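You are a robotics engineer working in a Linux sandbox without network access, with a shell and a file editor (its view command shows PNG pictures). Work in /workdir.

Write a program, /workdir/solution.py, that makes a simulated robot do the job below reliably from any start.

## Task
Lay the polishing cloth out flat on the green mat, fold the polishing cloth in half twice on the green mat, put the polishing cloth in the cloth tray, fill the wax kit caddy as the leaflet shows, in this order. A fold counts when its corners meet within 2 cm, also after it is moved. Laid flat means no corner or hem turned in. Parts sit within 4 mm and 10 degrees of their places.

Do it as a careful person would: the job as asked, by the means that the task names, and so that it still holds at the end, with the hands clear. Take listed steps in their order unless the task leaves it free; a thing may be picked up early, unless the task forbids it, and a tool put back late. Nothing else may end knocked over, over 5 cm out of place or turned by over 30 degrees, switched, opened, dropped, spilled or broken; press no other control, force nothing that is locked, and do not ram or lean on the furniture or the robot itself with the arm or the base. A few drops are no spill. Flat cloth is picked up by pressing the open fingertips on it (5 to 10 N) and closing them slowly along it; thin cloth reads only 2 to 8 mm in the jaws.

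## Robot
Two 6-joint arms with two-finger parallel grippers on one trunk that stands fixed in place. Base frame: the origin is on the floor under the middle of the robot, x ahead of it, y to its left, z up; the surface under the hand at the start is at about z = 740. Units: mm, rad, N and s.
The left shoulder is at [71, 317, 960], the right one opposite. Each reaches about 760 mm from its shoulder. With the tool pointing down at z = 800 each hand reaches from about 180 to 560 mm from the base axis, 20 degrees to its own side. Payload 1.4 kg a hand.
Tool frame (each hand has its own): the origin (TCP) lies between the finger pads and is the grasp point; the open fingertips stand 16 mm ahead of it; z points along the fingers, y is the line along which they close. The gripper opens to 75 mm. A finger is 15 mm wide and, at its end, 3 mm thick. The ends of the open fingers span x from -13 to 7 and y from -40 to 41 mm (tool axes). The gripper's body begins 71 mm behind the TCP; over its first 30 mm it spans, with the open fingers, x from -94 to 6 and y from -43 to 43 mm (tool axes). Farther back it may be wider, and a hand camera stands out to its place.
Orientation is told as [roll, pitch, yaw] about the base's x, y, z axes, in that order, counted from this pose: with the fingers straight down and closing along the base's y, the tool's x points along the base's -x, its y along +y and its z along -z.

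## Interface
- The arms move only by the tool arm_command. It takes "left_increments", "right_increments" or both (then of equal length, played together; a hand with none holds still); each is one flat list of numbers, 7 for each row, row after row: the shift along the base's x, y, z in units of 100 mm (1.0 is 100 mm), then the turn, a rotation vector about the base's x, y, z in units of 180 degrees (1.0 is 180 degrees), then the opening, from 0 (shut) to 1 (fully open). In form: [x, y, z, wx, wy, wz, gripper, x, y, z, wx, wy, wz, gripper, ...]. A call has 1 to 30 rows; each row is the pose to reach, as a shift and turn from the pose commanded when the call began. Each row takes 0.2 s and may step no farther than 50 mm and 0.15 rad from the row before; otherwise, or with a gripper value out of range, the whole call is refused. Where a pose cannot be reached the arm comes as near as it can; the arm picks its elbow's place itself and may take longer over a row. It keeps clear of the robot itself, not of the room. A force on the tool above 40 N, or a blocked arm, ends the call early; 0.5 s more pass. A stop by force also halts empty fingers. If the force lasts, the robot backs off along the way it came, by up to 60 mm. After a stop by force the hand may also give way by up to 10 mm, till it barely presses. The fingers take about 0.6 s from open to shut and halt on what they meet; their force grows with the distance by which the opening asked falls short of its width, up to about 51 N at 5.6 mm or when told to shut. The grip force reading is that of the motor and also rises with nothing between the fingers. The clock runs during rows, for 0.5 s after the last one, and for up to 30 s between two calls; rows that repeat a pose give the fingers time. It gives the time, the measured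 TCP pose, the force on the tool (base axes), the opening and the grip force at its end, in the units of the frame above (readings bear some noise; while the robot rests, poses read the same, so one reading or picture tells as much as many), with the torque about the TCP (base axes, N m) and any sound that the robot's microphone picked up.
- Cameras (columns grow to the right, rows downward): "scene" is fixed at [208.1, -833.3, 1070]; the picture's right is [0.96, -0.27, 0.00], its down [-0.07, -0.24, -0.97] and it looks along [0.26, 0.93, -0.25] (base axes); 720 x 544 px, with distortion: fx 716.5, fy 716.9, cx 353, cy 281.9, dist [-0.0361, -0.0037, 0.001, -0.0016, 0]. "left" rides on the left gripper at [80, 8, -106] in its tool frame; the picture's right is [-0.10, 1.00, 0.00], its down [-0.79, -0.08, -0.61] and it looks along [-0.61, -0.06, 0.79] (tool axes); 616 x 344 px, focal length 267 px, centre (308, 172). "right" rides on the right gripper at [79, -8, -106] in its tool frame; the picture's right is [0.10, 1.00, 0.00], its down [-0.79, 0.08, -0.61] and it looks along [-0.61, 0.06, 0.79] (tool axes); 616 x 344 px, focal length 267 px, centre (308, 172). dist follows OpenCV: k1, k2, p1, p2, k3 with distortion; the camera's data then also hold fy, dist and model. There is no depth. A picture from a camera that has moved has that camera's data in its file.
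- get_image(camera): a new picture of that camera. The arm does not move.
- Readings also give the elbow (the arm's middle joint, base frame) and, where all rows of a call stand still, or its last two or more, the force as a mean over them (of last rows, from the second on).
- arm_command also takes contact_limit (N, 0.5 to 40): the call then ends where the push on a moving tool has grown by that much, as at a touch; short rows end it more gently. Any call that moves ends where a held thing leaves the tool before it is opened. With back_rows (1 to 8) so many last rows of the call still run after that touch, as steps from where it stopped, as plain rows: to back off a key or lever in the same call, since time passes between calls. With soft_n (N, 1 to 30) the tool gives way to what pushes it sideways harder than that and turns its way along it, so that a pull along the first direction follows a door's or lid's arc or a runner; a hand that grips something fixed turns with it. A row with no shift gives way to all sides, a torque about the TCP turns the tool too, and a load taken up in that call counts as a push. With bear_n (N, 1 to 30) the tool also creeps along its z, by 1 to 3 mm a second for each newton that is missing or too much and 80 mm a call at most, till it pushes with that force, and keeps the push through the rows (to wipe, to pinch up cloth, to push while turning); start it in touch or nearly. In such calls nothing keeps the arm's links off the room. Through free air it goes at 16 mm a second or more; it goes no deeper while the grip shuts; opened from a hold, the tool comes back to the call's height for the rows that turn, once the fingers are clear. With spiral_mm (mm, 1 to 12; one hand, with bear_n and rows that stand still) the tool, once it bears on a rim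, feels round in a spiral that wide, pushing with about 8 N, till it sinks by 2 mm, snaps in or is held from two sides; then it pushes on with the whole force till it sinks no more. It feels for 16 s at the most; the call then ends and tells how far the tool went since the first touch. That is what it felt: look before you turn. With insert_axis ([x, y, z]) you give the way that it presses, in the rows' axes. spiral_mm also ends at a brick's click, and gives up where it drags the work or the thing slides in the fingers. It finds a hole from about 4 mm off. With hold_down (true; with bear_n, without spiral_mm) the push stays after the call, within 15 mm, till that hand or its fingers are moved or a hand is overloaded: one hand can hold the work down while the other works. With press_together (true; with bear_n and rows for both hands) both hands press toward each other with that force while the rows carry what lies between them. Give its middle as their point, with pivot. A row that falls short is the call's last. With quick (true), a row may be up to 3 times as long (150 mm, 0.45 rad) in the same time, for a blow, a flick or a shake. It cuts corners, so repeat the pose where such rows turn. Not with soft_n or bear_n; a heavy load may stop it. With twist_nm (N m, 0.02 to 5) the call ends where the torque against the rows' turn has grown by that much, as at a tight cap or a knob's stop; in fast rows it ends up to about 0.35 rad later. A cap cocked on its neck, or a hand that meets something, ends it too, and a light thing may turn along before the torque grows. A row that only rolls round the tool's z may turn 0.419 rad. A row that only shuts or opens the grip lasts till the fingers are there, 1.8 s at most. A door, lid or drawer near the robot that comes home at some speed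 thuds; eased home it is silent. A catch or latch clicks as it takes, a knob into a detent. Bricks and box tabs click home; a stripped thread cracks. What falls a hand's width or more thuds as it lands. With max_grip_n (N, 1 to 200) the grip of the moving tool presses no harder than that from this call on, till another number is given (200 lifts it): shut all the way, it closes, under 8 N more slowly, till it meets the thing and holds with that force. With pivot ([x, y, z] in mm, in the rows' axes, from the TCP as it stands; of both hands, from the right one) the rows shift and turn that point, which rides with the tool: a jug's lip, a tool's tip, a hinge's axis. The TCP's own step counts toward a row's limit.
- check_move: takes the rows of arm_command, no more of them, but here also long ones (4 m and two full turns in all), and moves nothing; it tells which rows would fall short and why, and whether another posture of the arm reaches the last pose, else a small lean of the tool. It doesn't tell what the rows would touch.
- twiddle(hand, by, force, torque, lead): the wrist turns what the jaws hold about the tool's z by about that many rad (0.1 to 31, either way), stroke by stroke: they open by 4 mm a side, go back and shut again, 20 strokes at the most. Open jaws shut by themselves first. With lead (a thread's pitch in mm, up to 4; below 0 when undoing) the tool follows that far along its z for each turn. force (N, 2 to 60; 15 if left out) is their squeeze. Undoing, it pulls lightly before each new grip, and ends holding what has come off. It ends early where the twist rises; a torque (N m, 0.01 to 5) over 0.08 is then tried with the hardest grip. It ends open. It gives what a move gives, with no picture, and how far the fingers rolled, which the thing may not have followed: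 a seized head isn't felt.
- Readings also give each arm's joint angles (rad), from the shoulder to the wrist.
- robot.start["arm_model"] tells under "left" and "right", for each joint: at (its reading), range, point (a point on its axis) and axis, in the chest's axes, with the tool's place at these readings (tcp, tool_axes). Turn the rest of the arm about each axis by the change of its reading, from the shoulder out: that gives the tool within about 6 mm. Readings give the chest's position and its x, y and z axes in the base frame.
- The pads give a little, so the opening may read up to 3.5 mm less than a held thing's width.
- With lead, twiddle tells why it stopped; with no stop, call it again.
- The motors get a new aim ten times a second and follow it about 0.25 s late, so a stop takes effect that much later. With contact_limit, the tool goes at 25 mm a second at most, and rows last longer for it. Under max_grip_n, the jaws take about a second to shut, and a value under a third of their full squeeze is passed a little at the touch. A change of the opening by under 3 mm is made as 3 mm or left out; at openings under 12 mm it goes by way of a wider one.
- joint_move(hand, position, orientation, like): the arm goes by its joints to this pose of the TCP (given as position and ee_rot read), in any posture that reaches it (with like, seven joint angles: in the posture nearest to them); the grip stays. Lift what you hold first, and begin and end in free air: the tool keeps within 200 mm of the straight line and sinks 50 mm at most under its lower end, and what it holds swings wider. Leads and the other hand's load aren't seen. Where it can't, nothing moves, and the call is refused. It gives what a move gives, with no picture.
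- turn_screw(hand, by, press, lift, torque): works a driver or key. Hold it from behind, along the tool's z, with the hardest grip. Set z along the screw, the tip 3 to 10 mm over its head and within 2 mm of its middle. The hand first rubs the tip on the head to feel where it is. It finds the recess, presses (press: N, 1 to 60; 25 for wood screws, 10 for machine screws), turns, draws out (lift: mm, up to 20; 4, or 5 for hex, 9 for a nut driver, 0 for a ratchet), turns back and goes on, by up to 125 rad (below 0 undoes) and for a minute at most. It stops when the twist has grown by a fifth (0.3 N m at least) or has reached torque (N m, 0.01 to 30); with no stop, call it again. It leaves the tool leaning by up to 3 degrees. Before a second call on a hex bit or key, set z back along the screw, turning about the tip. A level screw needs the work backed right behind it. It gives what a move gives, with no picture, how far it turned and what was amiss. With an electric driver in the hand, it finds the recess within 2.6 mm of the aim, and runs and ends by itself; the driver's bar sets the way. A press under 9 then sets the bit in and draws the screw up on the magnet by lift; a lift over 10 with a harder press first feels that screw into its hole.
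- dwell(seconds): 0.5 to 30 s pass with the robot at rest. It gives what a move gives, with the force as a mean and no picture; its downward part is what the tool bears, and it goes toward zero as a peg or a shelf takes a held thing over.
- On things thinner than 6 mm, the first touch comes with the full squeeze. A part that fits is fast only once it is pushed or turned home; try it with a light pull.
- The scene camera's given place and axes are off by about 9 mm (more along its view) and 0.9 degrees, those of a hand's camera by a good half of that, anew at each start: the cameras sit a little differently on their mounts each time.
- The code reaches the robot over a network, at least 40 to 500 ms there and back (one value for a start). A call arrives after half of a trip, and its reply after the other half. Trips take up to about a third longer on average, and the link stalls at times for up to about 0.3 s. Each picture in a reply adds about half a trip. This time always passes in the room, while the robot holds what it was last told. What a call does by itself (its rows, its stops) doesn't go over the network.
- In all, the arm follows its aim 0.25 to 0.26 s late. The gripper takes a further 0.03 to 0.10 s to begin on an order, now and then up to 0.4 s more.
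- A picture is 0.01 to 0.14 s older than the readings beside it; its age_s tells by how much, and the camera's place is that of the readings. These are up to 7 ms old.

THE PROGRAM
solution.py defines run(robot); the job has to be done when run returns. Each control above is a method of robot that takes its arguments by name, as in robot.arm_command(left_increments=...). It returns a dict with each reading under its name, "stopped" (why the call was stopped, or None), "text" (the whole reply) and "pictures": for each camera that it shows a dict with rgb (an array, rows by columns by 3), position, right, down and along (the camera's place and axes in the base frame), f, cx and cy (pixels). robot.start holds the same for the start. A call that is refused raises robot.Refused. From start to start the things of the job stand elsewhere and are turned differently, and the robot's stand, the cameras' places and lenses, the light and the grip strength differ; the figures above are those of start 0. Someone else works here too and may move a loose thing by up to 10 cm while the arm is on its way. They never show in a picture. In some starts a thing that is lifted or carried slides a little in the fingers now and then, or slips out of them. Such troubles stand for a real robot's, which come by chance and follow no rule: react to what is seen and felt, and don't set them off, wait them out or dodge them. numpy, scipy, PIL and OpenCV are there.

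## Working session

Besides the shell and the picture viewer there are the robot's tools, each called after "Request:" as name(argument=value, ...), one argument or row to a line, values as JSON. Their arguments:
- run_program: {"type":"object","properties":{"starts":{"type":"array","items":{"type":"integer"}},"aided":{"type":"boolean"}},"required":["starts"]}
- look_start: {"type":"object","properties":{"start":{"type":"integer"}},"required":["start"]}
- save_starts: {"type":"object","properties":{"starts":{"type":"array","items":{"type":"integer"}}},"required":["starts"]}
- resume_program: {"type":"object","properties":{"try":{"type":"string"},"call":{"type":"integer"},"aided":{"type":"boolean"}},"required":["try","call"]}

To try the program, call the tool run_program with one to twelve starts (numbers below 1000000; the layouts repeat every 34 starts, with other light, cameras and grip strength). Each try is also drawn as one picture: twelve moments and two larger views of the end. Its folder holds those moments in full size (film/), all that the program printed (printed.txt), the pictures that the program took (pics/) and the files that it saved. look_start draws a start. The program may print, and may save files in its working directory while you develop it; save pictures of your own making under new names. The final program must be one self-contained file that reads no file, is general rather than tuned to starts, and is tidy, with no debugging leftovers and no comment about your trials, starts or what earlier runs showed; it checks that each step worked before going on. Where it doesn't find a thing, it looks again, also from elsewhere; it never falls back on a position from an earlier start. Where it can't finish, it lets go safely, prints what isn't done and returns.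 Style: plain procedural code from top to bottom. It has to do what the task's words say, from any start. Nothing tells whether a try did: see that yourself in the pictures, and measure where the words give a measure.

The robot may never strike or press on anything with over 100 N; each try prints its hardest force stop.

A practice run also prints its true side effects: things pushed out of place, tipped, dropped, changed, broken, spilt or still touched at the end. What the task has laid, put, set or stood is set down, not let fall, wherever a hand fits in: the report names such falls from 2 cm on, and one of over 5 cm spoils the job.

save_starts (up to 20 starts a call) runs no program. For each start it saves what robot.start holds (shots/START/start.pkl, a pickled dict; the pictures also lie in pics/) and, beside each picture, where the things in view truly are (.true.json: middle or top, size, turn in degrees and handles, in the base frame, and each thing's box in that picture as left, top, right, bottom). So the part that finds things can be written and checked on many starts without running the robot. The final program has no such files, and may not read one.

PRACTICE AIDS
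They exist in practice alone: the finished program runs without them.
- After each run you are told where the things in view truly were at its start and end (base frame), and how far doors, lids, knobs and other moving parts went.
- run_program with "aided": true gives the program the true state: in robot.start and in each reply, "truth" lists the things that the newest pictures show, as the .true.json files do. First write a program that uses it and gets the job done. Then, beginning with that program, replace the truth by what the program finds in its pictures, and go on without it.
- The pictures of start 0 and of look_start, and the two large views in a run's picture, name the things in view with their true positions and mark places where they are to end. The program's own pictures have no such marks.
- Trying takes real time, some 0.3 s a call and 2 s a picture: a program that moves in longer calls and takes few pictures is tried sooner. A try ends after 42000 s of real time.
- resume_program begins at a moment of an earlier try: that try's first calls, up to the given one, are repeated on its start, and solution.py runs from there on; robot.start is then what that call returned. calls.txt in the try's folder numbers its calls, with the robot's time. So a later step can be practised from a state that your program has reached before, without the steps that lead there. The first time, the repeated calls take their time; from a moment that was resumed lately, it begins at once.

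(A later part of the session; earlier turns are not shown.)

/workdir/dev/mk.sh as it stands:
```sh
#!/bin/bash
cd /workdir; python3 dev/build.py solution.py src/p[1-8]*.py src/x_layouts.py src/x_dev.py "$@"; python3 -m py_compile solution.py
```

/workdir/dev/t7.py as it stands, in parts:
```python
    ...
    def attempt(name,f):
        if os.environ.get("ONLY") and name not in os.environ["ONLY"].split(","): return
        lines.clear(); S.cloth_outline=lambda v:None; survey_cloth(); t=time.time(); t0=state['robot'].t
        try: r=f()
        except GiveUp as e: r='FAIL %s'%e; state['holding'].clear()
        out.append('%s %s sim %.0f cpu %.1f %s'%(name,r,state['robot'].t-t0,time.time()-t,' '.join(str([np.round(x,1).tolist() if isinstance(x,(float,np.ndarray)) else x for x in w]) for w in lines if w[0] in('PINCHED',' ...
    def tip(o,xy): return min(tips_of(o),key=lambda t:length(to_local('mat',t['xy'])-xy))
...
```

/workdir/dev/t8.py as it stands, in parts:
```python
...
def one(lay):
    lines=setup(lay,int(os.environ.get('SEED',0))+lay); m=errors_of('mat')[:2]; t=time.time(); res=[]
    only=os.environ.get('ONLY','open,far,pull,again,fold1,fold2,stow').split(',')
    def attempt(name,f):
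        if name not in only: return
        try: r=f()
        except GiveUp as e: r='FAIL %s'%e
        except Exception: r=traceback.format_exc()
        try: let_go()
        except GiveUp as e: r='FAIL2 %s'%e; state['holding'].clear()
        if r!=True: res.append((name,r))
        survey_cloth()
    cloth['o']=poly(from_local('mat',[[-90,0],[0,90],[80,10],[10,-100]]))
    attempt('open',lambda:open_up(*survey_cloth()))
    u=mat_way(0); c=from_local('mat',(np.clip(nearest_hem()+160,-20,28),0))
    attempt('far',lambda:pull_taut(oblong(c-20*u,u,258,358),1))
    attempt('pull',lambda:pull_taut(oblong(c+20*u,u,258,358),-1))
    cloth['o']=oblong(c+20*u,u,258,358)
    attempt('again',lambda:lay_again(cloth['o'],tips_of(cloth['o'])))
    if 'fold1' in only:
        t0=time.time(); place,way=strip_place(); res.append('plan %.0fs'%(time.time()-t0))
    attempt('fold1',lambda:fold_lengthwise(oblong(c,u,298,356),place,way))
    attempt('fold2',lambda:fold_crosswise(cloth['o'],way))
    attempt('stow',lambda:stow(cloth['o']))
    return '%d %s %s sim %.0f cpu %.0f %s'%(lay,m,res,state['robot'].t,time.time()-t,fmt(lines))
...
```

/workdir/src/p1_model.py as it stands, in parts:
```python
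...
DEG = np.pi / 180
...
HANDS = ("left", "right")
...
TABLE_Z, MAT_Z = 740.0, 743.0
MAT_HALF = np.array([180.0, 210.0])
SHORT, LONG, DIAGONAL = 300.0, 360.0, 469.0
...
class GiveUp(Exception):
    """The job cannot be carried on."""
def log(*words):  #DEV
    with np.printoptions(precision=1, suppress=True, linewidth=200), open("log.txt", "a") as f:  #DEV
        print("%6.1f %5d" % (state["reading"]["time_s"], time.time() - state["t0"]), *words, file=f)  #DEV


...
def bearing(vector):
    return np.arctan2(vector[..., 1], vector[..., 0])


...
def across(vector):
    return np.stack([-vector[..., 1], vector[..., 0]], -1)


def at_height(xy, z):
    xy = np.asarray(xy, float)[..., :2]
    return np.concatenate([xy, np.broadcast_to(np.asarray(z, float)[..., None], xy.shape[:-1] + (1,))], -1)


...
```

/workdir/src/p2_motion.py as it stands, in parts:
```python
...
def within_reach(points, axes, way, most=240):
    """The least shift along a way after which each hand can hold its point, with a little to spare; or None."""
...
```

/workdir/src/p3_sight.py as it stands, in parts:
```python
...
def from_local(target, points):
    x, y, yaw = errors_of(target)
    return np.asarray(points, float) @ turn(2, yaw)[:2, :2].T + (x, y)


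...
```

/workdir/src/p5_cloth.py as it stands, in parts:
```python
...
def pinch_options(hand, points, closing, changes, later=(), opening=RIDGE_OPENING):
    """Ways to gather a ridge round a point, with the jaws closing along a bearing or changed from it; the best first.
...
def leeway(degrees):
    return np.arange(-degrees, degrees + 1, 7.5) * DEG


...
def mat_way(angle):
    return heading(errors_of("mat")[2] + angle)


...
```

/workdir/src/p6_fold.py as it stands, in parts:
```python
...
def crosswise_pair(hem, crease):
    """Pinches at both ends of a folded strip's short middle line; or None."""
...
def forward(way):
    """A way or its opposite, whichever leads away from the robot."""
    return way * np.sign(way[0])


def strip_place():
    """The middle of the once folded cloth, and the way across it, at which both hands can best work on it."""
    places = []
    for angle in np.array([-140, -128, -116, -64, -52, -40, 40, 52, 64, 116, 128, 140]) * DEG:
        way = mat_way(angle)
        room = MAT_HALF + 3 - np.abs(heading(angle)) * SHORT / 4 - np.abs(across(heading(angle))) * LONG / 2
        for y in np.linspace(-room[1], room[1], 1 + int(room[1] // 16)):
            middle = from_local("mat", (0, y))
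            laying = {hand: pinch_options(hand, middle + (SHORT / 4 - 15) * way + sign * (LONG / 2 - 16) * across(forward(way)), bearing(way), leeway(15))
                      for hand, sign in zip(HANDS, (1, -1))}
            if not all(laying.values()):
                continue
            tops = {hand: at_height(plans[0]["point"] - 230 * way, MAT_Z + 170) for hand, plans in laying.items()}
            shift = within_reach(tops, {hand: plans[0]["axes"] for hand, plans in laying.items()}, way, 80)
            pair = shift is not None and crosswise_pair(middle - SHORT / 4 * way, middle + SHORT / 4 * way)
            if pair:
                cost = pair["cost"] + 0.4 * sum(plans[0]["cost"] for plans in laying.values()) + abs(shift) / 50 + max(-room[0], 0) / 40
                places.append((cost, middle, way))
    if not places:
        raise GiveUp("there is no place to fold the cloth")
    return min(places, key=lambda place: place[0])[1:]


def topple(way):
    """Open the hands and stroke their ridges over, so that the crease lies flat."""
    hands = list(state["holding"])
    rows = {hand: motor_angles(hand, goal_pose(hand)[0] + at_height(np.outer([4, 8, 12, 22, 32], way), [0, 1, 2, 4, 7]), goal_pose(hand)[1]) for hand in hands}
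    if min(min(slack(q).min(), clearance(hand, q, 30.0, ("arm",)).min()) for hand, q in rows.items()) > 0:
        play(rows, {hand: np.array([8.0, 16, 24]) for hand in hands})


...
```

```bash
cd /workdir; python3 - <<'E'
p='src/p6_fold.py'; s=open(p).read()
old=s[s.index('def strip_place():'):s.index('def topple(way):')]
new='''def strip_place():
    """The middle of the once folded cloth, and the way across it, at which both hands can best work on it."""
    best = (np.inf, None, None)
    for degrees, sign, x in itertools.product((52, 128, 40, 140, 64, 116, 26, 154), (-1, 1), (0, 20, -20, 40)):
        way = mat_way(sign * degrees * DEG)
        room = MAT_HALF + 3 - np.abs(way) * SHORT / 4 - np.abs(across(way)) * LONG / 2
        for y in np.linspace(-room[1], room[1], 1 + int(room[1] // 16)):
            middle, cost = from_local("mat", (x, y)), max(abs(x) - room[0], 0) / 30
            laying = {hand: pinch_options(hand, middle + (SHORT / 4 - 15) * way + side * (LONG / 2 - 16) * across(forward(way)), bearing(way), leeway(15))
                      for hand, side in zip(HANDS, (1, -1)) if cost + 1 < best[0]}
            if not (laying and all(laying.values())):
                continue
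            shifts = [within_reach({hand: at_height(plans[0]["point"] - behind * way, MAT_Z + height) for hand, plans in laying.items()},
                                   {hand: plans[0]["axes"] for hand, plans in laying.items()}, way, most)
                      for behind, height, most in ((235, 170, 60), (120, 90, 20), (65, 46, 20))]
            if None in shifts:
                continue
            cost += 0.4 * sum(plans[0]["cost"] for plans in laying.values()) + np.abs(shifts).sum() / 60
            pair = cost + 0.8 < best[0] and crosswise_pair(middle - SHORT / 4 * way, middle + SHORT / 4 * way)
            if pair and cost + pair["cost"] < best[0]:
                best = (cost + pair["cost"], middle, way)
    if best[1] is None:
        raise GiveUp("there is no place to fold the cloth")
    log("ACT strip", best[0])  #DEV
    return best[1:]


'''
s=s.replace(old,new)
open(p,'w').write(s)
E
dev/mk.sh dev/e16.py; cd dev; sed -i "s/        t0=time.time(); place,way=strip_place(); res.append('plan %.0fs'%(time.time()-t0))/        t0=time.time()\n        try: place,way=strip_place()\n        except GiveUp: return '%d %s NO PLACE'%(lay,m)\n        res.append('plan %.0fs'%(time.time()-t0))/" t8.py; time ONLY=fold1,fold2,stow python3 t8.py 0 1 2 4 6 8 9 11 13 17 22 26
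```

```text
0 [440. 100.] ['plan 19s'] sim 126 cpu 32 
    [ACT strip,1.8]
    [ACT fold,0.3,[0.0,0.0],116.0] V2
    [ACT fold2,right,1.2,25,[(l,0,295,40),(r,0,115,28)]]
    [ACT lay2,0.4,[0.0,-130.0],-32.0] V2
    [ACT stow,32] V2
1 [ 490. -200.] ['plan 9s'] sim 118 cpu 17 
    [ACT strip,0.9]
    [ACT fold,0.6,[-20.0,18.3],154.0] V2
    [ACT fold2,right,0.7,28,[(l,0,333,40),(r,0,63,4)]]
    [ACT lay2,1.7,[-40.0,130.0],167.0] V2
    [ACT stow,32] V2
2 [340. 150.] ['plan 43s'] sim 125 cpu 57 
    [ACT strip,3.1]
    [ACT fold,0.5,[40.0,-18.3],26.0] sh[10,20,0,0,0,0,0] V2
    [ACT fold2,right,2.6,7,[(l,14,41,-32),(r,0,26,24)]]
    [ACT lay2,2.2,[40.0,-130.0],-64.0] BEYOND V2
    [ACT stow,32] V2
4 [ 390. -100.] ['plan 27s'] sim 120 cpu 37 
    [ACT strip,1.6]
    [ACT fold,0.4,[0.0,26.9],140.0] V2
    [ACT fold2,right,1.4,16,[(l,0,319,40),(r,0,139,24)]]
    [ACT lay2,0.6,[0.0,-130.0],-20.0] sh[0,20,0,0,0,0,0] V2
    [ACT stow,32] V2
6 [340.   0.] ['plan 54s'] sim 127 cpu 65 
    [ACT strip,2.4]
    [ACT fold,0.4,[20.0,26.9],140.0] V2
    [ACT fold2,right,1.5,31,[(l,-14,304,40),(r,0,139,36)]]
    [ACT lay2,1.3,[80.0,-130.0],-20.0] sh[0,30,0,0,0,0,0] V2
    [ACT stow,32] V2
8 [ 490. -100.] ['plan 4s'] sim 121 cpu 12 
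    [ACT strip,1.0]
    [ACT fold,0.7,[0.0,26.9],-140.0] V2
    [ACT fold2,left,0.9,28,[(l,0,-50,28),(r,0,39,40)]]
    [ACT lay2,1.1,[0.0,130.0],20.0] V2
    [ACT stow,32] V2
9 [440.   0.] ['plan 16s'] sim 123 cpu 25 
    [ACT strip,1.2]
    [ACT fold,0.4,[0.0,-26.9],140.0] V2
    [ACT fold2,right,1.1,25,[(l,0,320,40),(r,0,140,28)]]
    [ACT lay2,0.5,[0.0,-130.0],-20.0] sh[0,10,0,0,0,0,0] V2
    [ACT stow,32] V2
11 [390. 100.] ['plan 7s'] sim 124 cpu 16 
    [ACT strip,0.9]
    [ACT fold,0.4,[0.0,43.1],-128.0] V2
    [ACT fold2,left,0.6,28,[(l,0,-38,0),(r,0,51,40)]]
    [ACT lay2,1.0,[-40.0,-50.0],-154.0] V2
    [ACT stow,32] V2
13 [390. 150.] ['plan 20s'] sim 128 cpu 27 
    [ACT strip,1.8]
    [ACT fold,0.6,[0.0,0.0],-52.0] sh[70,70,30,0,0,0,0] V2
    [ACT fold2,left,1.3,25,[(l,0,-51,32),(r,-7,-59,-32)]]
    [ACT lay2,1.0,[-80.0,-50.0],-142.0] V2
    [ACT stow,32] V2
17 [440.   0.] ['plan 16s'] sim 119 cpu 25 
    [ACT strip,1.2]
    [ACT fold,0.7,[0.0,-26.9],140.0] V2
    [ACT fold2,right,1.1,25,[(l,0,320,40),(r,0,140,28)]]
    [ACT lay2,0.5,[0.0,-130.0],-20.0] sh[0,10,0,0,0,0,0] V2
    [ACT stow,32] V2
22 [440. 250.] ['plan 22s'] sim 132 cpu 34 
    [ACT strip,3.0]
    [ACT fold,0.6,[0.0,-66.7],-64.0] V2
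    [ACT fold2,left,2.1,25,[(l,0,-64,40),(r,-22,93,36)]]
    [ACT lay2,0.8,[-80.0,-130.0],-154.0] V2
    [ACT stow,32] V2
26 [440. -50.] ['plan 16s'] sim 129 cpu 26 
    [ACT strip,1.4]
    [ACT fold,0.6,[0.0,26.9],140.0] V2
    [ACT fold2,right,1.1,25,[(l,0,319,40),(r,0,139,28)]]
    [ACT lay2,0.5,[0.0,-130.0],-20.0] sh[0,10,0,0,0,0,0] V2
    [ACT stow,32] V2
real	3m7.883s
user	6m1.574s
sys	0m6.520s
```

```bash
cd /workdir/dev; time ONLY=open python3 t8.py 0 1 2 4 6 8 9 11 13 17 22 26
```

```text
0 [440. 100.] [] sim 167 cpu 7  V2 LAY V2 LAY sh[0,0,0,0,0,0,-30] LAY LAY V3
1 [ 490. -200.] [] sim 162 cpu 7  V2 LAY V2 LAY V2 LAY LAY V3
2 [340. 150.] [] sim 149 cpu 7  V2 LAY LAY sh[20,10,0,0,10,0,0] BEYOND V2 LAY LAY V2
4 [ 390. -100.] [] sim 159 cpu 6  V2 LAY LAY V2 LAY LAY V3
6 [340.   0.] [] sim 156 cpu 7  V2 LAY V2 LAY V2 LAY LAY V2
8 [ 490. -100.] [] sim 161 cpu 7  V2 LAY V2 LAY V2 LAY V2 LAY V3
9 [440.   0.] [] sim 172 cpu 7  V2 LAY V2 LAY V2 LAY LAY V3
11 [390. 100.] [] sim 159 cpu 8  V2 LAY LAY sh[0,0,0,0,0,0,-10] V2 LAY LAY V3
13 [390. 150.] [] sim 149 cpu 6  V2 LAY LAY sh[20,10,0,0,0,0,0] V2 LAY LAY V2
17 [440.   0.] [] sim 167 cpu 8  V2 LAY V2 LAY V2 LAY LAY V3
22 [440. 250.] [] sim 161 cpu 5  V2 LAY V2 LAY sh[10,0,0,0,0,0,0] LAY V2 LAY V2
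26 [440. -50.] [] sim 161 cpu 6  V2 LAY V2 LAY V2 LAY LAY V3
real	0m43.496s
user	1m16.391s
sys	0m4.907s
```

Request:
run_program(
  starts=[0,1,2,4,6,8,9,11,13,17,22,26],
  aided=true,
)

```text
start 0: the program ran to its end; ended at 580 s after 320 calls; force stops 0; side effects: none; picture: runs/020_start0/film.png
truly, at the start (base frame, mm): polishing cloth middle [389.0, 99.0, 767.0], its own corners [[392.0, 162.0, 744.0], [471.0, 117.0, 750.0], [313.0, 26.0, 744.0], [366.0, 171.0, 752.0]], 24% lying open; green mat top [440.0, 100.0, 743.0], turned -90.0 degrees; tray top [440.0, -255.0, 744.0], turned -90.0 degrees; wax kit caddy middle [607.0, 544.0, 755.0], turned 47.0 degrees; polish bottle middle [419.0, 408.0, 797.0], turned 140.0 degrees; glass rinse bottle middle [284.0, 472.0, 795.0], turned 106.0 degrees; tire gel bottle middle [330.0, 388.0, 790.0], turned 35.0 degrees; detailing brush middle [695.0, 348.0, 806.0], turned -95.0 degrees; car wax tin middle [353.0, 685.0, 763.0], turned -129.0 degrees; buffing pad middle [408.0, 509.0, 767.0], turned -121.0 degrees; waxing pad middle [514.0, 367.0, 767.0], turned -111.0 degrees; cloth tray middle [440.0, -255.0, 754.0], turned -90.0 degrees
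truly, at the end (base frame, mm): polishing cloth middle [438.0, 63.0, 747.0], its own corners [[340.0, 222.0, 744.0], [615.0, 4.0, 752.0], [608.0, 7.0, 749.0], [350.0, 214.0, 748.0]], 48% lying open; green mat top [440.0, 100.0, 743.0], turned -90.0 degrees; tray top [440.0, -255.0, 744.0], turned -90.0 degrees; wax kit caddy middle [607.0, 544.0, 755.0], turned 47.0 degrees; polish bottle middle [419.0, 408.0, 797.0], turned 140.0 degrees; glass rinse bottle middle [284.0, 472.0, 795.0], turned 106.0 degrees; tire gel bottle middle [330.0, 388.0, 790.0], turned 35.0 degrees; detailing brush middle [695.0, 348.0, 806.0], turned -95.0 degrees; car wax tin middle [353.0, 685.0, 763.0], turned -129.0 degrees; buffing pad middle [408.0, 509.0, 767.0], turned -121.0 degrees; waxing pad middle [521.0, 369.0, 767.0], turned -111.0 degrees; cloth tray middle [440.0, -255.0, 754.0], turned -90.0 degrees; leaflet middle [780.0, 79.0, 873.0], turned -78.0 degrees

start 1: the program ran to its end; ended at 581 s after 277 calls; force stops 0; side effects: none; picture: runs/020_start1/film.png
truly, at the start (base frame, mm): polishing cloth middle [450.0, -166.0, 762.0], its own corners [[504.0, -107.0, 744.0], [541.0, -196.0, 750.0], [363.0, -160.0, 744.0], [467.0, -101.0, 745.0]], 25% lying open; green mat top [490.0, -200.0, 743.0], turned -90.0 degrees; tray top [490.0, -555.0, 744.0], turned -90.0 degrees; wax kit caddy middle [592.0, 177.0, 755.0], turned -96.0 degrees; polish bottle middle [457.0, 300.0, 797.0], turned -69.0 degrees; glass rinse bottle middle [369.0, 351.0, 795.0], turned 49.0 degrees; tire gel bottle middle [722.0, 157.0, 790.0], turned -87.0 degrees; detailing brush middle [722.0, 75.0, 806.0], turned -99.0 degrees; car wax tin middle [411.0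, 77.0, 763.0], turned -35.0 degrees; buffing pad middle [435.0, 218.0, 767.0], turned 82.0 degrees; waxing pad middle [362.0, 187.0, 767.0], turned -89.0 degrees; cloth tray middle [490.0, -555.0, 754.0], turned -90.0 degrees
truly, at the end (base frame, mm): polishing cloth middle [482.0, -191.0, 746.0], its own corners [[574.0, -387.0, 744.0], [623.0, -36.0, 744.0], [371.0, 6.0, 751.0], [362.0, -346.0, 744.0]], 84% lying open; green mat top [490.0, -200.0, 743.0], turned -90.0 degrees; tray top [490.0, -555.0, 744.0], turned -90.0 degrees; wax kit caddy middle [592.0, 177.0, 755.0], turned -96.0 degrees; polish bottle middle [457.0, 300.0, 797.0], turned -69.0 degrees; glass rinse bottle middle [369.0, 351.0, 795.0], turned 49.0 degrees; tire gel bottle middle [722.0, 157.0, 790.0], turned -87.0 degrees; detailing brush middle [722.0, 75.0, 806.0], turned -99.0 degrees; car wax tin middle [411.0, 77.0, 763.0], turned -35.0 degrees; buffing pad middle [435.0, 218.0, 767.0], turned 82.0 degrees; waxing pad middle [362.0, 187.0, 767.0], turned -89.0 degrees; drying block middle [722.0, 75.0, 755.0], turned -99.0 degrees; leaflet middle [874.0, -118.0, 873.0], turned -88.0 degrees

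start 2: the program did not end by itself; ended at 403 s after 253 calls; force stops 0; side effects: none; picture: runs/020_start2/film.png
truly, at the start (base frame, mm): polishing cloth middle [360.0, 182.0, 764.0], its own corners [[393.0, 230.0, 744.0], [458.0, 163.0, 760.0], [283.0, 141.0, 744.0], [343.0, 256.0, 744.0]], 27% lying open; green mat top [340.0, 150.0, 743.0], turned -90.0 degrees; tray top [340.0, -205.0, 744.0], turned -90.0 degrees; wax kit caddy middle [515.0, 562.0, 755.0], turned -155.0 degrees; polish bottle middle [380.0, 406.0, 797.0], turned 110.0 degrees; glass rinse bottle middle [315.0, 476.0, 795.0], turned -69.0 degrees; tire gel bottle middle [331.0, 599.0, 790.0], turned -42.0 degrees; detailing brush middle [576.0, 393.0, 806.0], turned -101.0 degrees; car wax tin middle [240.0, 410.0, 763.0], turned -86.0 degrees; buffing pad middle [251.0, 607.0, 767.0], turned 155.0 degrees; waxing pad middle [205.0, 516.0, 767.0], turned -77.0 degrees; cloth tray middle [340.0, -205.0, 754.0], turned -90.0 degrees; leaflet middle [665.0, 89.0, 873.0], turned -93.0 degrees
truly, at the end (base frame, mm): polishing cloth middle [364.0, 130.0, 745.0], its own corners [[251.0, 304.0, 744.0], [229.0, -49.0, 744.0], [522.0, -38.0, 744.0], [488.0, 309.0, 754.0]], 89% lying open; green mat top [340.0, 150.0, 743.0], turned -90.0 degrees; tray top [340.0, -205.0, 744.0], turned -90.0 degrees; wax kit caddy middle [515.0, 562.0, 755.0], turned -155.0 degrees; polish bottle middle [380.0, 406.0, 797.0], turned 110.0 degrees; glass rinse bottle middle [315.0, 476.0, 795.0], turned -69.0 degrees; tire gel bottle middle [331.0, 599.0, 790.0], turned -42.0 degrees; detailing brush middle [595.0, 405.0, 802.0], turned -111.0 degrees; car wax tin middle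 [240.0, 410.0, 763.0], turned -86.0 degrees; buffing pad middle [251.0, 607.0, 767.0], turned 155.0 degrees; waxing pad middle [205.0, 516.0, 767.0], turned -77.0 degrees; drying block middle [576.0, 393.0, 755.0], turned -101.0 degrees; leaflet middle [665.0, 89.0, 873.0], turned -93.0 degrees; cloth tray middle [340.0, -205.0, 754.0], turned -90.0 degrees

start 4: the program ran to its end; ended at 527 s after 292 calls; force stops 0; side effects: none; picture: runs/020_start4/film.png
truly, at the start (base frame, mm): polishing cloth middle [337.0, -153.0, 762.0], its own corners [[360.0, -83.0, 744.0], [425.0, -150.0, 751.0], [248.0, -175.0, 744.0], [312.0, -76.0, 744.0]], 24% lying open; green mat top [390.0, -100.0, 743.0], turned -90.0 degrees; tray top [390.0, -455.0, 744.0], turned -90.0 degrees; wax kit caddy middle [534.0, 318.0, 755.0], turned 103.0 degrees; polish bottle middle [380.0, 207.0, 797.0], turned 167.0 degrees; glass rinse bottle middle [318.0, 456.0, 795.0], turned 12.0 degrees; tire gel bottle middle [479.0, 145.0, 790.0], turned 3.0 degrees; detailing brush middle [617.0, 118.0, 806.0], turned -89.0 degrees; car wax tin middle [289.0, 181.0, 763.0], turned -95.0 degrees; buffing pad middle [256.0, 255.0, 767.0], turned 77.0 degrees; waxing pad middle [261.0, 346.0, 767.0], turned -127.0 degrees; drying block middle [617.0, 118.0, 755.0], turned -89.0 degrees; cloth tray middle [390.0, -455.0, 754.0], turned -90.0 degrees
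truly, at the end (base frame, mm): polishing cloth middle [359.0, -104.0, 746.0], its own corners [[217.0, 79.0, 744.0], [219.0, -249.0, 744.0], [486.0, -295.0, 744.0], [511.0, 55.0, 744.0]], 91% lying open; green mat top [390.0, -100.0, 743.0], turned -90.0 degrees; tray top [390.0, -455.0, 744.0], turned -90.0 degrees; wax kit caddy middle [534.0, 318.0, 755.0], turned 103.0 degrees; polish bottle middle [380.0, 207.0, 797.0], turned 167.0 degrees; glass rinse bottle middle [318.0, 456.0, 795.0], turned 12.0 degrees; tire gel bottle middle [434.0, 201.0, 756.0], turned 38.0 degrees; detailing brush middle [617.0, 118.0, 806.0], turned -89.0 degrees; car wax tin middle [289.0, 181.0, 763.0], turned -95.0 degrees; buffing pad middle [256.0, 255.0, 767.0], turned 77.0 degrees; waxing pad middle [261.0, 346.0, 767.0], turned -127.0 degrees; cloth tray middle [390.0, -455.0, 754.0], turned -90.0 degrees; leaflet middle [781.0, -82.0, 873.0], turned -90.0 degrees

start 6: the program did not end by itself; ended at 414 s after 273 calls; force stops 0; side effects: none; picture: runs/020_start6/film.png
truly, at the start (base frame, mm): polishing cloth middle [341.0, 68.0, 762.0], its own corners [[376.0, 119.0, 744.0], [446.0, 52.0, 758.0], [257.0, 36.0, 744.0], [318.0, 134.0, 744.0]], 24% lying open; green mat top [340.0, 0.0, 743.0], turned -90.0 degrees; tray top [340.0, -355.0, 744.0], turned -90.0 degrees; wax kit caddy middle [447.0, 417.0, 755.0], turned 81.0 degrees; polish bottle middle [314.0, 347.0, 797.0], turned -54.0 degrees; glass rinse bottle middle [210.0, 431.0, 795.0], turned 132.0 degrees; tire gel bottle middle [319.0, 425.0, 790.0], turned 40.0 degrees; detailing brush middle [576.0, 262.0, 806.0], turned -82.0 degrees; car wax tin middle [225.0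, 275.0, 763.0], turned -117.0 degrees; buffing pad middle [320.0, 574.0, 767.0], turned -76.0 degrees; waxing pad middle [177.0, 361.0, 767.0], turned -74.0 degrees; cloth tray middle [340.0, -355.0, 754.0], turned -90.0 degrees; drying block middle [576.0, 262.0, 755.0], turned -82.0 degrees
truly, at the end (base frame, mm): polishing cloth middle [371.0, -14.0, 744.0], its own corners [[515.0, -197.0, 747.0], [501.0, 152.0, 760.0], [228.0, 168.0, 748.0], [219.0, -184.0, 747.0]], 99% lying open; green mat top [340.0, 0.0, 743.0], turned -90.0 degrees; tray top [326.0, -365.0, 744.0], turned -89.0 degrees; wax kit caddy middle [447.0, 417.0, 755.0], turned 81.0 degrees; polish bottle middle [314.0, 347.0, 797.0], turned -54.0 degrees; glass rinse bottle middle [210.0, 431.0, 795.0], turned 132.0 degrees; tire gel bottle middle [319.0, 425.0, 790.0], turned 40.0 degrees; detailing brush middle [576.0, 262.0, 806.0], turned -82.0 degrees; car wax tin middle [225.0, 275.0, 763.0], turned -117.0 degrees; buffing pad middle [320.0, 574.0, 767.0], turned -76.0 degrees; waxing pad middle [177.0, 361.0, 767.0], turned -74.0 degrees; leaflet middle [721.0, -29.0, 873.0], turned -100.0 degrees; drying block middle [576.0, 262.0, 755.0], turned -82.0 degrees; cloth tray middle [326.0, -365.0, 754.0], turned -89.0 degrees

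start 8: the program ran to its end; ended at 706 s after 343 calls; force stops 0; side effects: none; picture: runs/020_start8/film.png
truly, at the start (base frame, mm): polishing cloth middle [479.0, -138.0, 761.0], its own corners [[527.0, -86.0, 744.0], [574.0, -161.0, 752.0], [399.0, -151.0, 744.0], [495.0, -60.0, 744.0]], 28% lying open; green mat top [490.0, -100.0, 743.0], turned -90.0 degrees; tray top [490.0, -455.0, 744.0], turned -90.0 degrees; wax kit caddy middle [583.0, 339.0, 755.0], turned 77.0 degrees; polish bottle middle [435.0, 174.0, 797.0], turned -22.0 degrees; glass rinse bottle middle [376.0, 352.0, 795.0], turned -85.0 degrees; tire gel bottle middle [454.0, 421.0, 790.0], turned -177.0 degrees; detailing brush middle [727.0, 34.0, 806.0], turned -101.0 degrees; car wax tin middle [344.0, 203.0, 763.0], turned -68.0 degrees; buffing pad middle [345.0, 420.0, 767.0], turned 81.0 degrees; waxing pad middle [626.0, 159.0, 767.0], turned -121.0 degrees
truly, at the end (base frame, mm): polishing cloth middle [466.0, -106.0, 747.0], its own corners [[326.0, -253.0, 744.0], [381.0, 56.0, 747.0], [638.0, 35.0, 746.0], [562.0, -296.0, 746.0]], 76% lying open; green mat top [490.0, -100.0, 743.0], turned -90.0 degrees; tray top [490.0, -455.0, 744.0], turned -90.0 degrees; wax kit caddy middle [583.0, 339.0, 755.0], turned 77.0 degrees; polish bottle middle [435.0, 174.0, 797.0], turned -22.0 degrees; glass rinse bottle middle [376.0, 352.0, 795.0], turned -85.0 degrees; tire gel bottle middle [454.0, 421.0, 790.0], turned -177.0 degrees; detailing brush middle [727.0, 34.0, 806.0], turned -101.0 degrees; car wax tin middle [344.0, 203.0, 763.0], turned -68.0 degrees; buffing pad middle [345.0, 420.0, 767.0], turned 81.0 degrees; waxing pad middle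 [626.0, 159.0, 767.0], turned -121.0 degrees

start 9: the program ran to its end; ended at 724 s after 421 calls; force stops 0; side effects: none; picture: runs/020_start9/film.png
truly, at the start (base frame, mm): polishing cloth middle [438.0, 32.0, 762.0], its own corners [[487.0, 84.0, 744.0], [531.0, 5.0, 750.0], [352.0, 22.0, 744.0], [467.0, 112.0, 745.0]], 28% lying open; green mat top [440.0, 0.0, 743.0], turned -90.0 degrees; tray top [440.0, -355.0, 744.0], turned -90.0 degrees; wax kit caddy middle [600.0, 385.0, 755.0], turned 9.0 degrees; polish bottle middle [639.0, 75.0, 797.0], turned -17.0 degrees; glass rinse bottle middle [409.0, 434.0, 795.0], turned -153.0 degrees; tire gel bottle middle [395.0, 374.0, 790.0], turned -83.0 degrees; detailing brush middle [589.0, 256.0, 806.0], turned -91.0 degrees; car wax tin middle [407.0, 282.0, 763.0], turned -174.0 degrees; buffing pad middle [359.0, 531.0, 767.0], turned -110.0 degrees; waxing pad middle [321.0, 321.0, 767.0], turned 113.0 degrees; drying block middle [589.0, 256.0, 755.0], turned -91.0 degrees; cloth tray middle [440.0, -355.0, 754.0], turned -90.0 degrees
truly, at the end (base frame, mm): polishing cloth middle [410.0, 5.0, 746.0], its own corners [[571.0, -161.0, 744.0], [528.0, 196.0, 744.0], [294.0, 173.0, 744.0], [277.0, -176.0, 754.0]], 90% lying open; green mat top [440.0, 0.0, 743.0], turned -90.0 degrees; tray top [436.0, -359.0, 744.0], turned -90.0 degrees; wax kit caddy middle [600.0, 385.0, 755.0], turned 9.0 degrees; polish bottle middle [639.0, 75.0, 797.0], turned -17.0 degrees; glass rinse bottle middle [409.0, 434.0, 795.0], turned -153.0 degrees; tire gel bottle middle [395.0, 374.0, 790.0], turned -83.0 degrees; detailing brush middle [589.0, 256.0, 806.0], turned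 -91.0 degrees; car wax tin middle [407.0, 282.0, 763.0], turned -174.0 degrees; buffing pad middle [359.0, 531.0, 767.0], turned -110.0 degrees; waxing pad middle [321.0, 321.0, 767.0], turned 113.0 degrees; cloth tray middle [436.0, -359.0, 754.0], turned -90.0 degrees; leaflet middle [816.0, -16.0, 873.0], turned -99.0 degrees

start 11: the program ran to its end; ended at 504 s after 288 calls; force stops 0; side effects: none; picture: runs/020_start11/film.png
truly, at the start (base frame, mm): polishing cloth middle [399.0, 140.0, 761.0], its own corners [[448.0, 189.0, 744.0], [494.0, 111.0, 754.0], [309.0, 128.0, 744.0], [421.0, 206.0, 755.0]], 28% lying open; green mat top [390.0, 100.0, 743.0], turned -90.0 degrees; tray top [390.0, -255.0, 744.0], turned -90.0 degrees; wax kit caddy middle [564.0, 542.0, 755.0], turned 125.0 degrees; polish bottle middle [287.0, 448.0, 797.0], turned -11.0 degrees; glass rinse bottle middle [485.0, 368.0, 795.0], turned 6.0 degrees; tire gel bottle middle [326.0, 585.0, 790.0], turned -135.0 degrees; detailing brush middle [624.0, 311.0, 806.0], turned -63.0 degrees; car wax tin middle [255.0, 365.0, 763.0], turned 3.0 degrees; buffing pad middle [357.0, 509.0, 767.0], turned 172.0 degrees; waxing pad middle [397.0, 376.0, 767.0], turned 150.0 degrees; cloth tray middle [390.0, -255.0, 754.0], turned -90.0 degrees; drying block middle [624.0, 311.0, 755.0], turned -63.0 degrees
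truly, at the end (base frame, mm): polishing cloth middle [396.0, -254.0, 751.0], its own corners [[374.0, -146.0, 745.0], [380.0, -146.0, 759.0], [323.0, -170.0, 750.0], [316.0, -194.0, 745.0]], 29% lying open; green mat top [390.0, 100.0, 743.0], turned -90.0 degrees; tray top [390.0, -255.0, 744.0], turned -90.0 degrees; wax kit caddy middle [564.0, 542.0, 755.0], turned 125.0 degrees; polish bottle middle [287.0, 448.0, 797.0], turned -11.0 degrees; glass rinse bottle middle [487.0, 368.0, 795.0], turned 6.0 degrees; tire gel bottle middle [326.0, 585.0, 790.0], turned -135.0 degrees; detailing brush middle [624.0, 311.0, 806.0], turned -63.0 degrees; car wax tin middle [255.0, 365.0, 763.0], turned 3.0 degrees; buffing pad middle [357.0, 509.0, 767.0], turned 172.0 degrees; waxing pad middle [391.0, 376.0, 767.0], turned 149.0 degrees; cloth tray middle [390.0, -255.0, 754.0], turned -90.0 degrees

start 13: the program ran to its end; ended at 676 s after 377 calls; force stops 1, the hardest at 40 N; side effects: none; picture: runs/020_start13/film.png
truly, at the start (base frame, mm): polishing cloth middle [341.0, 65.0, 763.0], its own corners [[359.0, 125.0, 744.0], [430.0, 78.0, 750.0], [276.0, 23.0, 744.0], [317.0, 143.0, 744.0]], 26% lying open; green mat top [390.0, 150.0, 743.0], turned -90.0 degrees; tray top [390.0, -205.0, 744.0], turned -90.0 degrees; wax kit caddy middle [519.0, 603.0, 755.0], turned 67.0 degrees; polish bottle middle [352.0, 419.0, 797.0], turned -61.0 degrees; glass rinse bottle middle [362.0, 596.0, 795.0], turned -157.0 degrees; tire gel bottle middle [325.0, 708.0, 790.0], turned -68.0 degrees; detailing brush middle [671.0, 353.0, 806.0], turned -101.0 degrees; car wax tin middle [242.0, 445.0, 763.0], turned 123.0 degrees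; buffing pad middle [257.0, 635.0, 767.0], turned -132.0 degrees; waxing pad middle [423.0, 413.0, 767.0], turned -173.0 degrees; cloth tray middle [390.0, -205.0, 754.0], turned -90.0 degrees
truly, at the end (base frame, mm): polishing cloth middle [390.0, 152.0, 747.0], its own corners [[224.0, 73.0, 744.0], [484.0, 275.0, 744.0], [499.0, 314.0, 744.0], [213.0, 119.0, 744.0]], 50% lying open; green mat top [390.0, 150.0, 743.0], turned -90.0 degrees; tray top [386.0, -215.0, 744.0], turned -90.0 degrees; wax kit caddy middle [519.0, 603.0, 755.0], turned 67.0 degrees; polish bottle middle [352.0, 419.0, 797.0], turned -61.0 degrees; glass rinse bottle middle [362.0, 596.0, 795.0], turned -157.0 degrees; tire gel bottle middle [325.0, 708.0, 790.0], turned -68.0 degrees; detailing brush middle [671.0, 353.0, 806.0], turned -101.0 degrees; car wax tin middle [242.0, 445.0, 763.0], turned 123.0 degrees; buffing pad middle [257.0, 635.0, 767.0], turned -132.0 degrees; waxing pad middle [423.0, 413.0, 767.0], turned -173.0 degrees; cloth tray middle [386.0, -215.0, 754.0], turned -90.0 degrees

start 17: the program ran to its end; ended at 537 s after 277 calls; force stops 0; side effects: none; picture: runs/020_start17/film.png
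truly, at the start (base frame, mm): polishing cloth middle [447.0, -37.0, 770.0], its own corners [[482.0, 27.0, 744.0], [528.0, -44.0, 751.0], [339.0, -47.0, 744.0], [471.0, 24.0, 754.0]], 21% lying open; green mat top [440.0, 0.0, 743.0], turned -90.0 degrees; tray top [440.0, -355.0, 744.0], turned -90.0 degrees; wax kit caddy middle [545.0, 350.0, 755.0], turned -94.0 degrees; polish bottle middle [381.0, 245.0, 797.0], turned 162.0 degrees; glass rinse bottle middle [327.0, 415.0, 795.0], turned 177.0 degrees; tire gel bottle middle [396.0, 434.0, 790.0], turned -7.0 degrees; detailing brush middle [713.0, 261.0, 806.0], turned -107.0 degrees; car wax tin middle [305.0, 335.0, 763.0], turned 131.0 degrees; buffing pad middle [418.0, 365.0, 767.0], turned 66.0 degrees; waxing pad middle [450.0, 518.0, 767.0], turned -145.0 degrees; cloth tray middle [440.0, -355.0, 754.0], turned -90.0 degrees
truly, at the end (base frame, mm): polishing cloth middle [444.0, -8.0, 745.0], its own corners [[536.0, -211.0, 750.0], [621.0, 135.0, 748.0], [336.0, 179.0, 744.0], [312.0, -154.0, 744.0]], 83% lying open; tray top [440.0, -355.0, 744.0], turned -90.0 degrees; wax kit caddy middle [545.0, 350.0, 755.0], turned -94.0 degrees; polish bottle middle [381.0, 245.0, 797.0], turned 162.0 degrees; glass rinse bottle middle [327.0, 415.0, 795.0], turned 177.0 degrees; tire gel bottle middle [396.0, 434.0, 790.0], turned -7.0 degrees; detailing brush middle [713.0, 261.0, 806.0], turned -107.0 degrees; car wax tin middle [305.0, 335.0, 763.0], turned 131.0 degrees; buffing pad middle [418.0, 365.0, 767.0], turned 66.0 degrees; waxing pad middle [450.0, 518.0, 767.0], turned -145.0 degrees; leaflet middle [784.0, -67.0, 873.0], turned -108.0 degrees; cloth tray middle [440.0, -355.0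, 754.0], turned -90.0 degrees

start 22: the program ran to its end; ended at 543 s after 313 calls; force stops 0; side effects: none; picture: runs/020_start22/film.png
truly, at the start (base frame, mm): polishing cloth middle [421.0, 269.0, 761.0], its own corners [[453.0, 328.0, 744.0], [526.0, 259.0, 755.0], [322.0, 226.0, 744.0], [386.0, 346.0, 744.0]], 25% lying open; green mat top [440.0, 250.0, 743.0], turned -90.0 degrees; tray top [440.0, -105.0, 744.0], turned -90.0 degrees; wax kit caddy middle [523.0, 600.0, 755.0], turned -84.0 degrees; polish bottle middle [328.0, 576.0, 797.0], turned 75.0 degrees; glass rinse bottle middle [366.0, 686.0, 795.0], turned -177.0 degrees; tire gel bottle middle [395.0, 537.0, 790.0], turned 39.0 degrees; detailing brush middle [674.0, 400.0, 806.0], turned -107.0 degrees; car wax tin middle [450.0, 796.0, 763.0], turned -177.0 degrees; buffing pad middle [294.0, 656.0, 767.0], turned -65.0 degrees; waxing pad middle [328.0, 779.0, 767.0], turned 32.0 degrees; cloth tray middle [440.0, -105.0, 754.0], turned -90.0 degrees
truly, at the end (base frame, mm): polishing cloth middle [445.0, 239.0, 746.0], its own corners [[294.0, 409.0, 744.0], [331.0, 53.0, 744.0], [572.0, 69.0, 745.0], [583.0, 408.0, 750.0]], 90% lying open; green mat top [440.0, 250.0, 743.0], turned -90.0 degrees; tray top [440.0, -105.0, 744.0], turned -90.0 degrees; wax kit caddy middle [579.0, 593.0, 755.0], turned -85.0 degrees; polish bottle middle [328.0, 576.0, 797.0], turned 75.0 degrees; glass rinse bottle middle [366.0, 686.0, 795.0], turned -177.0 degrees; tire gel bottle middle [395.0, 537.0, 790.0], turned 39.0 degrees; detailing brush middle [674.0, 400.0, 806.0], turned -107.0 degrees; car wax tin middle [450.0, 796.0, 763.0], turned -177.0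 degrees; buffing pad middle [294.0, 656.0, 767.0], turned -65.0 degrees; waxing pad middle [328.0, 779.0, 767.0], turned 32.0 degrees; drying block middle [674.0, 400.0, 755.0], turned -107.0 degrees

start 26: the program ran to its end; ended at 570 s after 291 calls; force stops 0; side effects: none; picture: runs/020_start26/film.png
truly, at the start (base frame, mm): polishing cloth middle [388.0, -115.0, 766.0], its own corners [[379.0, -45.0, 744.0], [471.0, -80.0, 745.0], [307.0, -186.0, 744.0], [374.0, -54.0, 745.0]], 25% lying open; tray top [440.0, -405.0, 744.0], turned -90.0 degrees; wax kit caddy middle [644.0, 324.0, 755.0], turned 171.0 degrees; polish bottle middle [457.0, 211.0, 797.0], turned -174.0 degrees; glass rinse bottle middle [318.0, 467.0, 795.0], turned -76.0 degrees; tire gel bottle middle [686.0, 51.0, 790.0], turned 159.0 degrees; detailing brush middle [665.0, 170.0, 806.0], turned -105.0 degrees; car wax tin middle [433.0, 311.0, 763.0], turned 155.0 degrees; buffing pad middle [396.0, 393.0, 767.0], turned 175.0 degrees; waxing pad middle [296.0, 292.0, 767.0], turned 22.0 degrees; cloth tray middle [440.0, -405.0, 754.0], turned -90.0 degrees
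truly, at the end (base frame, mm): polishing cloth middle [373.0, -26.0, 753.0], its own corners [[280.0, 43.0, 747.0], [276.0, 37.0, 749.0], [254.0, -64.0, 743.0], [339.0, -160.0, 754.0]], 32% lying open; green mat top [440.0, -50.0, 743.0], turned -90.0 degrees; tray top [440.0, -405.0, 744.0], turned -90.0 degrees; wax kit caddy middle [644.0, 324.0, 755.0], turned 171.0 degrees; polish bottle middle [457.0, 211.0, 797.0], turned -174.0 degrees; glass rinse bottle middle [318.0, 467.0, 795.0], turned -76.0 degrees; tire gel bottle middle [686.0, 51.0, 790.0], turned 159.0 degrees; detailing brush middle [665.0, 170.0, 806.0], turned -105.0 degrees; car wax tin middle [433.0, 311.0, 763.0], turned 155.0 degrees; buffing pad middle [396.0, 393.0, 767.0], turned 175.0 degrees; waxing pad middle [296.0, 292.0, 767.0], turned 22.0 degrees; cloth tray middle [440.0, -405.0, 754.0], turned -90.0 degrees
```

```bash
cd /workdir; for s in 0 1 2 4 6 8 9 11 13 17 22 26; do echo "== $s"; grep -E "PARAMS|CHAIN|CORNERS|DEPTH|DONE|FLAT|TROUBLE|GIVEUP|ACT (fold|lay2|stow|strip)" runs/020_start$s/log.txt | sed -E 's/CORNERS .* sides/C/; s/np.float64//g' | cut -c1-170; tail -2 runs/020_start$s/printed.txt | cut -c1-200; done
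```

```text
== 0
  30.2    84 layout 0 PARAMS [((0, 30), (14, 21), (36, 4)), 42.0, True, 'back', 20, 70]
 384.4  2599 CHAIN True
 401.4  2635 C [356. 279. 350. 277.] [447. 452.] area 0.935
 401.4  2635 DEPTH 281.842051219021 p 1
 423.3  2713 DONE True
 441.2  2755 C [356. 294. 350. 298.] [462. 459.] area 0.981
 441.2  2755 C [356. 294. 350. 298.] [462. 459.] area 0.981
 441.2  2755 FLAT
 441.2  2770 ACT strip 1.6152712994019565
 441.2  2770 ACT fold 0.4987588308073675 [ -0.  -42.5] -128.37943141066927
 495.3  3066 DONE True
 505.0  3089 C [145. 358. 144. 358.] [386. 386.] area 0.496
 505.0  3090 ACT fold2 left 1.2305714843175168 23 [('l', 0, -127, 32), ('r', 0, 52, 36)]
 570.0  3495 DONE False
 579.4  3522 C [145. 309. 146. 351.] [353. 367.] area 0.448
== 1
  30.8    86 layout 1 PARAMS [((0, 26), (22, 16), (44, 4)), 46.0, True, 'sweep', 20, 70]
 349.4  2145 CHAIN True
 359.7  2170 C [353. 256. 355. 296.] [455. 441.] area 0.889
 359.7  2170 DEPTH 258.7905662893065 p 1
 398.6  2429 DONE True
 414.3  2461 C [342. 251. 354. 294.] [450. 433.] area 0.861
 414.3  2461 DEPTH 251.04465115773476 p 1
 439.7  2565 DONE True
 451.6  2591 C [353. 249. 352. 255.] [438. 428.] area 0.842
 451.6  2591 DEPTH 252.47865932957822 L -1
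 517.8  3044 DONE True
 539.4  3104 C [346. 259. 358. 292.] [457. 436.] area 0.879
 539.4  3104 DEPTH 259.2699027564241 p 1
 566.5  3207 DONE True
 579.1  3240 C [361. 231. 352. 256.] [441. 422.] area 0.813
 579.1  3240 NOT FLAT
== 2
  27.5    78 layout 2 PARAMS [((0, 30), (14, 21), (36, 4)), 50.0, True, 'back', 20, 110]
 332.3  2029 CHAIN True
 347.0  2067 C [350. 264. 352. 223.] [426. 427.] area 0.815
 347.0  2067 DEPTH 231.3016301008285 p 1
 367.6  2143 DONE True
 380.1  2172 C [349. 293. 354. 227.] [432. 439.] area 0.848
 380.1  2172 DEPTH 232.20621703188291 p 1
 398.4  2230 DONE True
== 4
  35.6    95 layout 4 PARAMS [((0, 26), (22, 16), (44, 4)), 42.0, False, 'force', 20, 110]
 299.4  2047 CHAIN True
 311.7  2079 C [338. 253. 343. 294.] [457. 414.] area 0.848
 311.7  2079 DEPTH 252.44480548402714 p 1
 337.4  2190 DONE True
 351.1  2222 C [344. 251. 348. 283.] [456. 417.] area 0.856
 351.1  2222 DEPTH 250.8911501430022 p 1
 383.5  2482 DONE True
 395.6  2510 C [338. 271. 343. 292.] [458. 425.] area 0.881
 395.6  2510 DEPTH 265.7951534103785 L -1
 462.5  2970 DONE True
 483.8  3036 C [348. 270. 350. 292.] [459. 437.] area 0.885
 483.8  3036 DEPTH 266.91590643032987 p 1
 512.8  3151 DONE True
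 525.6  3182 C [347. 270. 350. 291.] [458. 437.] area 0.884
 525.6  3182 NOT FLAT
== 6
  32.3    88 layout 6 PARAMS [((0, 30), (14, 21), (36, 4)), 46.0, True, 'back', 20, 195]
 329.7  2079 CHAIN True
 341.9  2108 C [352. 257. 356. 279.] [453. 435.] area 0.879
 341.9  2108 DEPTH 259.06779524776607 p 1
 366.3  2344 DONE True
 377.9  2370 C [353. 292. 361. 279.] [467. 447.] area 0.953
 377.9  2370 DEPTH 284.2817726026934 p -1
 406.6  2457 DONE True
== 8
  31.4    85 layout 8 PARAMS [((0, 26), (22, 16), (44, 4)), 50.0, True, 'sweep', 20, 195]
 244.6  1372 CHAIN False
 601.9  3605 CHAIN True
 615.7  3639 C [352. 231. 351. 220.] [415. 421.] area 0.734
 615.7  3639 DEPTH 217.47941504657922 p 1
 647.4  3770 DONE True
 660.4  3803 C [353. 238. 344. 226.] [416. 421.] area 0.744
 660.4  3803 DEPTH 219.3628355703943 p 1
 691.5  3916 DONE True
 704.1  3942 C [355. 236. 340. 232.] [412. 426.] area 0.744
 704.1  3942 C [355. 236. 340. 232.] [412. 426.] area 0.744
 704.1  3942 NOT FLAT
== 9
  30.4    84 layout 9 PARAMS [((0, 30), (14, 21), (36, 4)), 42.0, True, 'back', 16, 70]
 244.3  1165 CHAIN False
 526.0  3051 CHAIN True
 538.6  3081 C [344. 245. 351. 280.] [434. 436.] area 0.839
 538.6  3081 DEPTH 245.28644815749553 p -1
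 566.0  3236 DONE True
 579.3  3269 C [340. 261. 353. 296.] [451. 437.] area 0.888
 579.3  3269 DEPTH 258.87148079532875 p 1
 600.0  3344 DONE True
 614.9  3376 C [331. 292. 350. 290.] [465. 430.] area 0.904
 614.9  3376 DEPTH 271.3622755340299 L 1
 707.4  3878 DONE True
 723.2  3919 C [354. 298. 356. 234.] [433. 452.] area 0.871
 723.2  3919 C [354. 298. 356. 234.] [433. 452.] area 0.871
 723.2  3919 NOT FLAT
== 11
  32.9    90 layout 11 PARAMS [((0, 26), (22, 16), (44, 4)), 46.0, False, 'sweep', 16, 70]
 272.3  1698 CHAIN True
 285.5  1724 C [358. 295. 354. 253.] [437. 461.] area 0.921
 285.5  1724 DEPTH 262.4840593036409 p 1
 304.4  1797 DONE True
 315.8  1822 C [357. 299. 356. 297.] [465. 464.] area 0.996
 315.8  1822 C [357. 299. 356. 297.] [465. 464.] area 0.996
 315.8  1822 FLAT
 315.8  1826 ACT strip 0.7031823093573792
 315.8  1826 ACT fold 0.38055755991566187 [  0.  -25.9] -141.01294862439713
 359.8  2089 DONE True
 371.3  2116 C [362. 150. 363. 137.] [392. 387.] area 0.507
 371.3  2116 ACT fold2 left 0.5778868868228313 30 [('l', 0, -50, 0), ('r', 0, 39, 40)]
 428.4  2574 ACT lay2 1.1955131211907675 [-40. -50.] -160.7256982303762
 452.4  2754 DONE True
 462.6  2781 C [126. 177. 155. 199.] [248. 218.] area 0.281
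 471.0  2800 ACT stow 32
 498.7  3017 DONE True
== 13
  28.0    80 layout 13 PARAMS [((0, 30), (14, 21), (36, 4)), 50.0, True, 'back', 16, 110]
 268.8  1883 CHAIN True
 283.0  1919 C [352. 255. 351. 284.] [458. 428.] area 0.932
 283.0  1919 DEPTH 274.51302799181343 p 1
 311.0  2037 DONE True
 322.0  2063 C [350. 221. 352. 292.] [450. 416.] area 0.893
 322.0  2063 DEPTH 251.62095079695737 p -1
 350.2  2321 DONE True
 363.7  2353 C [317. 254. 349. 295.] [457. 402.] area 0.879
 363.7  2353 DEPTH 266.85206978716417 L 1
 439.8  2832 DONE True
 458.5  2897 C [355. 257. 352. 281.] [451. 437.] area 0.890
 458.5  2897 DEPTH 265.7928412178937 p -1
 490.5  3064 DONE True
 503.5  3103 C [356. 244. 353. 297.] [462. 427.] area 0.910
 503.5  3103 NOT FLAT
 503.5  3118 ACT strip 1.5789401589196022
 503.5  3118 ACT fold 0.4813752288579561 [0. 0.] -52.159628851250275
 573.5  3530 DONE True
 585.7  3564 C [161. 363. 144. 347.] [378. 395.] area 0.530
 585.7  3564 ACT fold2 left 1.1390730603420531 30 [('l', 0, -54, 36), ('r', 0, -54, -28)]
 659.5  3965 DONE False
 674.8  4003 C [169. 317. 147. 344.] [356. 376.] area 0.483
== 17
  32.4    88 layout 17 PARAMS [((0, 26), (22, 16), (44, 4)), 42.0, True, 'force', 16, 110]
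 311.3  1978 CHAIN True
 327.1  2019 C [359. 244. 356. 247.] [436. 432.] area 0.801
 327.1  2019 DEPTH 235.6121072379271 p 1
 353.1  2110 DONE True
 365.2  2140 C [348. 243. 355. 295.] [443. 440.] area 0.875
 365.2  2140 DEPTH 247.40848822698777 p -1
 395.8  2389 DONE True
 415.2  2427 C [346. 283. 360. 299.] [462. 453.] area 0.938
 415.2  2427 DEPTH 273.5957844583912 L 1
 484.8  2847 DONE True
 501.8  2905 C [342. 226. 359. 249.] [427. 421.] area 0.758
 501.8  2905 DEPTH 223.3158940906033 p 1
 524.5  3003 DONE True
 535.8  3031 C [335. 231. 357. 286.] [438. 423.] area 0.809
 535.8  3031 NOT FLAT
== 22
  36.0    97 layout 22 PARAMS [((0, 30), (14, 21), (36, 4)), 46.0, True, 'back', 16, 195]
 283.4  1720 CHAIN True
 296.9  1752 C [355. 293. 354. 260.] [444. 455.] area 0.906
 296.9  1752 DEPTH 262.74401555776547 p 1
 320.3  1838 DONE True
 334.1  1870 C [356. 261. 322. 290.] [435. 437.] area 0.866
 334.1  1870 DEPTH 253.50043666840867 p -1
 356.7  1963 DONE True
 371.5  2002 C [352. 297. 356. 301.] [461. 466.] area 0.974
 371.5  2002 DEPTH 292.56047523639205 L 1
 427.9  2463 DONE True
 447.4  2523 C [354. 296. 355. 284.] [460. 455.] area 0.953
 447.4  2523 DEPTH 288.5346773237566 p 1
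 467.1  2585 DONE True
 480.4  2616 C [355. 264. 343. 290.] [442. 449.] area 0.911
 480.4  2616 NOT FLAT
 480.4  2633 ACT strip 3.7569463572832213
 480.4  2633 ACT fold 0.6556206215955301 [-20.  -66.2] -63.80192156345986
 529.1  2797 DONE False
 542.6  2830 C [355. 242. 341. 292.] [439. 436.] area 0.879
== 26
  32.0    88 layout 26 PARAMS [((0, 26), (22, 16), (44, 4)), 50.0, False, 'back', 16, 195]
 288.2  1780 CHAIN True
 303.5  1814 C [352. 289. 349. 275.] [457. 442.] area 0.944
 303.5  1814 DEPTH 284.14342365972647 p 1
 326.9  1889 DONE True
 345.7  1932 C [349. 293. 352. 293.] [462. 451.] area 0.972
 345.7  1932 C [349. 293. 352. 293.] [462. 451.] area 0.972
 345.7  1932 FLAT
 345.7  1947 ACT strip 1.443600417230564
 345.7  1947 ACT fold 0.5243840593601876 [0. 0.] -127.87183655421327
 413.1  2398 DONE True
 425.4  2424 C [146. 346. 139. 353.] [377. 378.] area 0.484
 425.4  2424 ACT fold2 left 1.5746162210165295 26 [('l', 7, -120, 32), ('r', 0, 51, 40)]
 520.2  3173 ACT lay2 1.14786728166559 [-0. 90.] 25.997868043835453
 553.1  3406 DONE True
 564.1  3435 C [130. 196. 138. 249.] [225. 288.] area 0.312
 564.1  3435 DONE False
```

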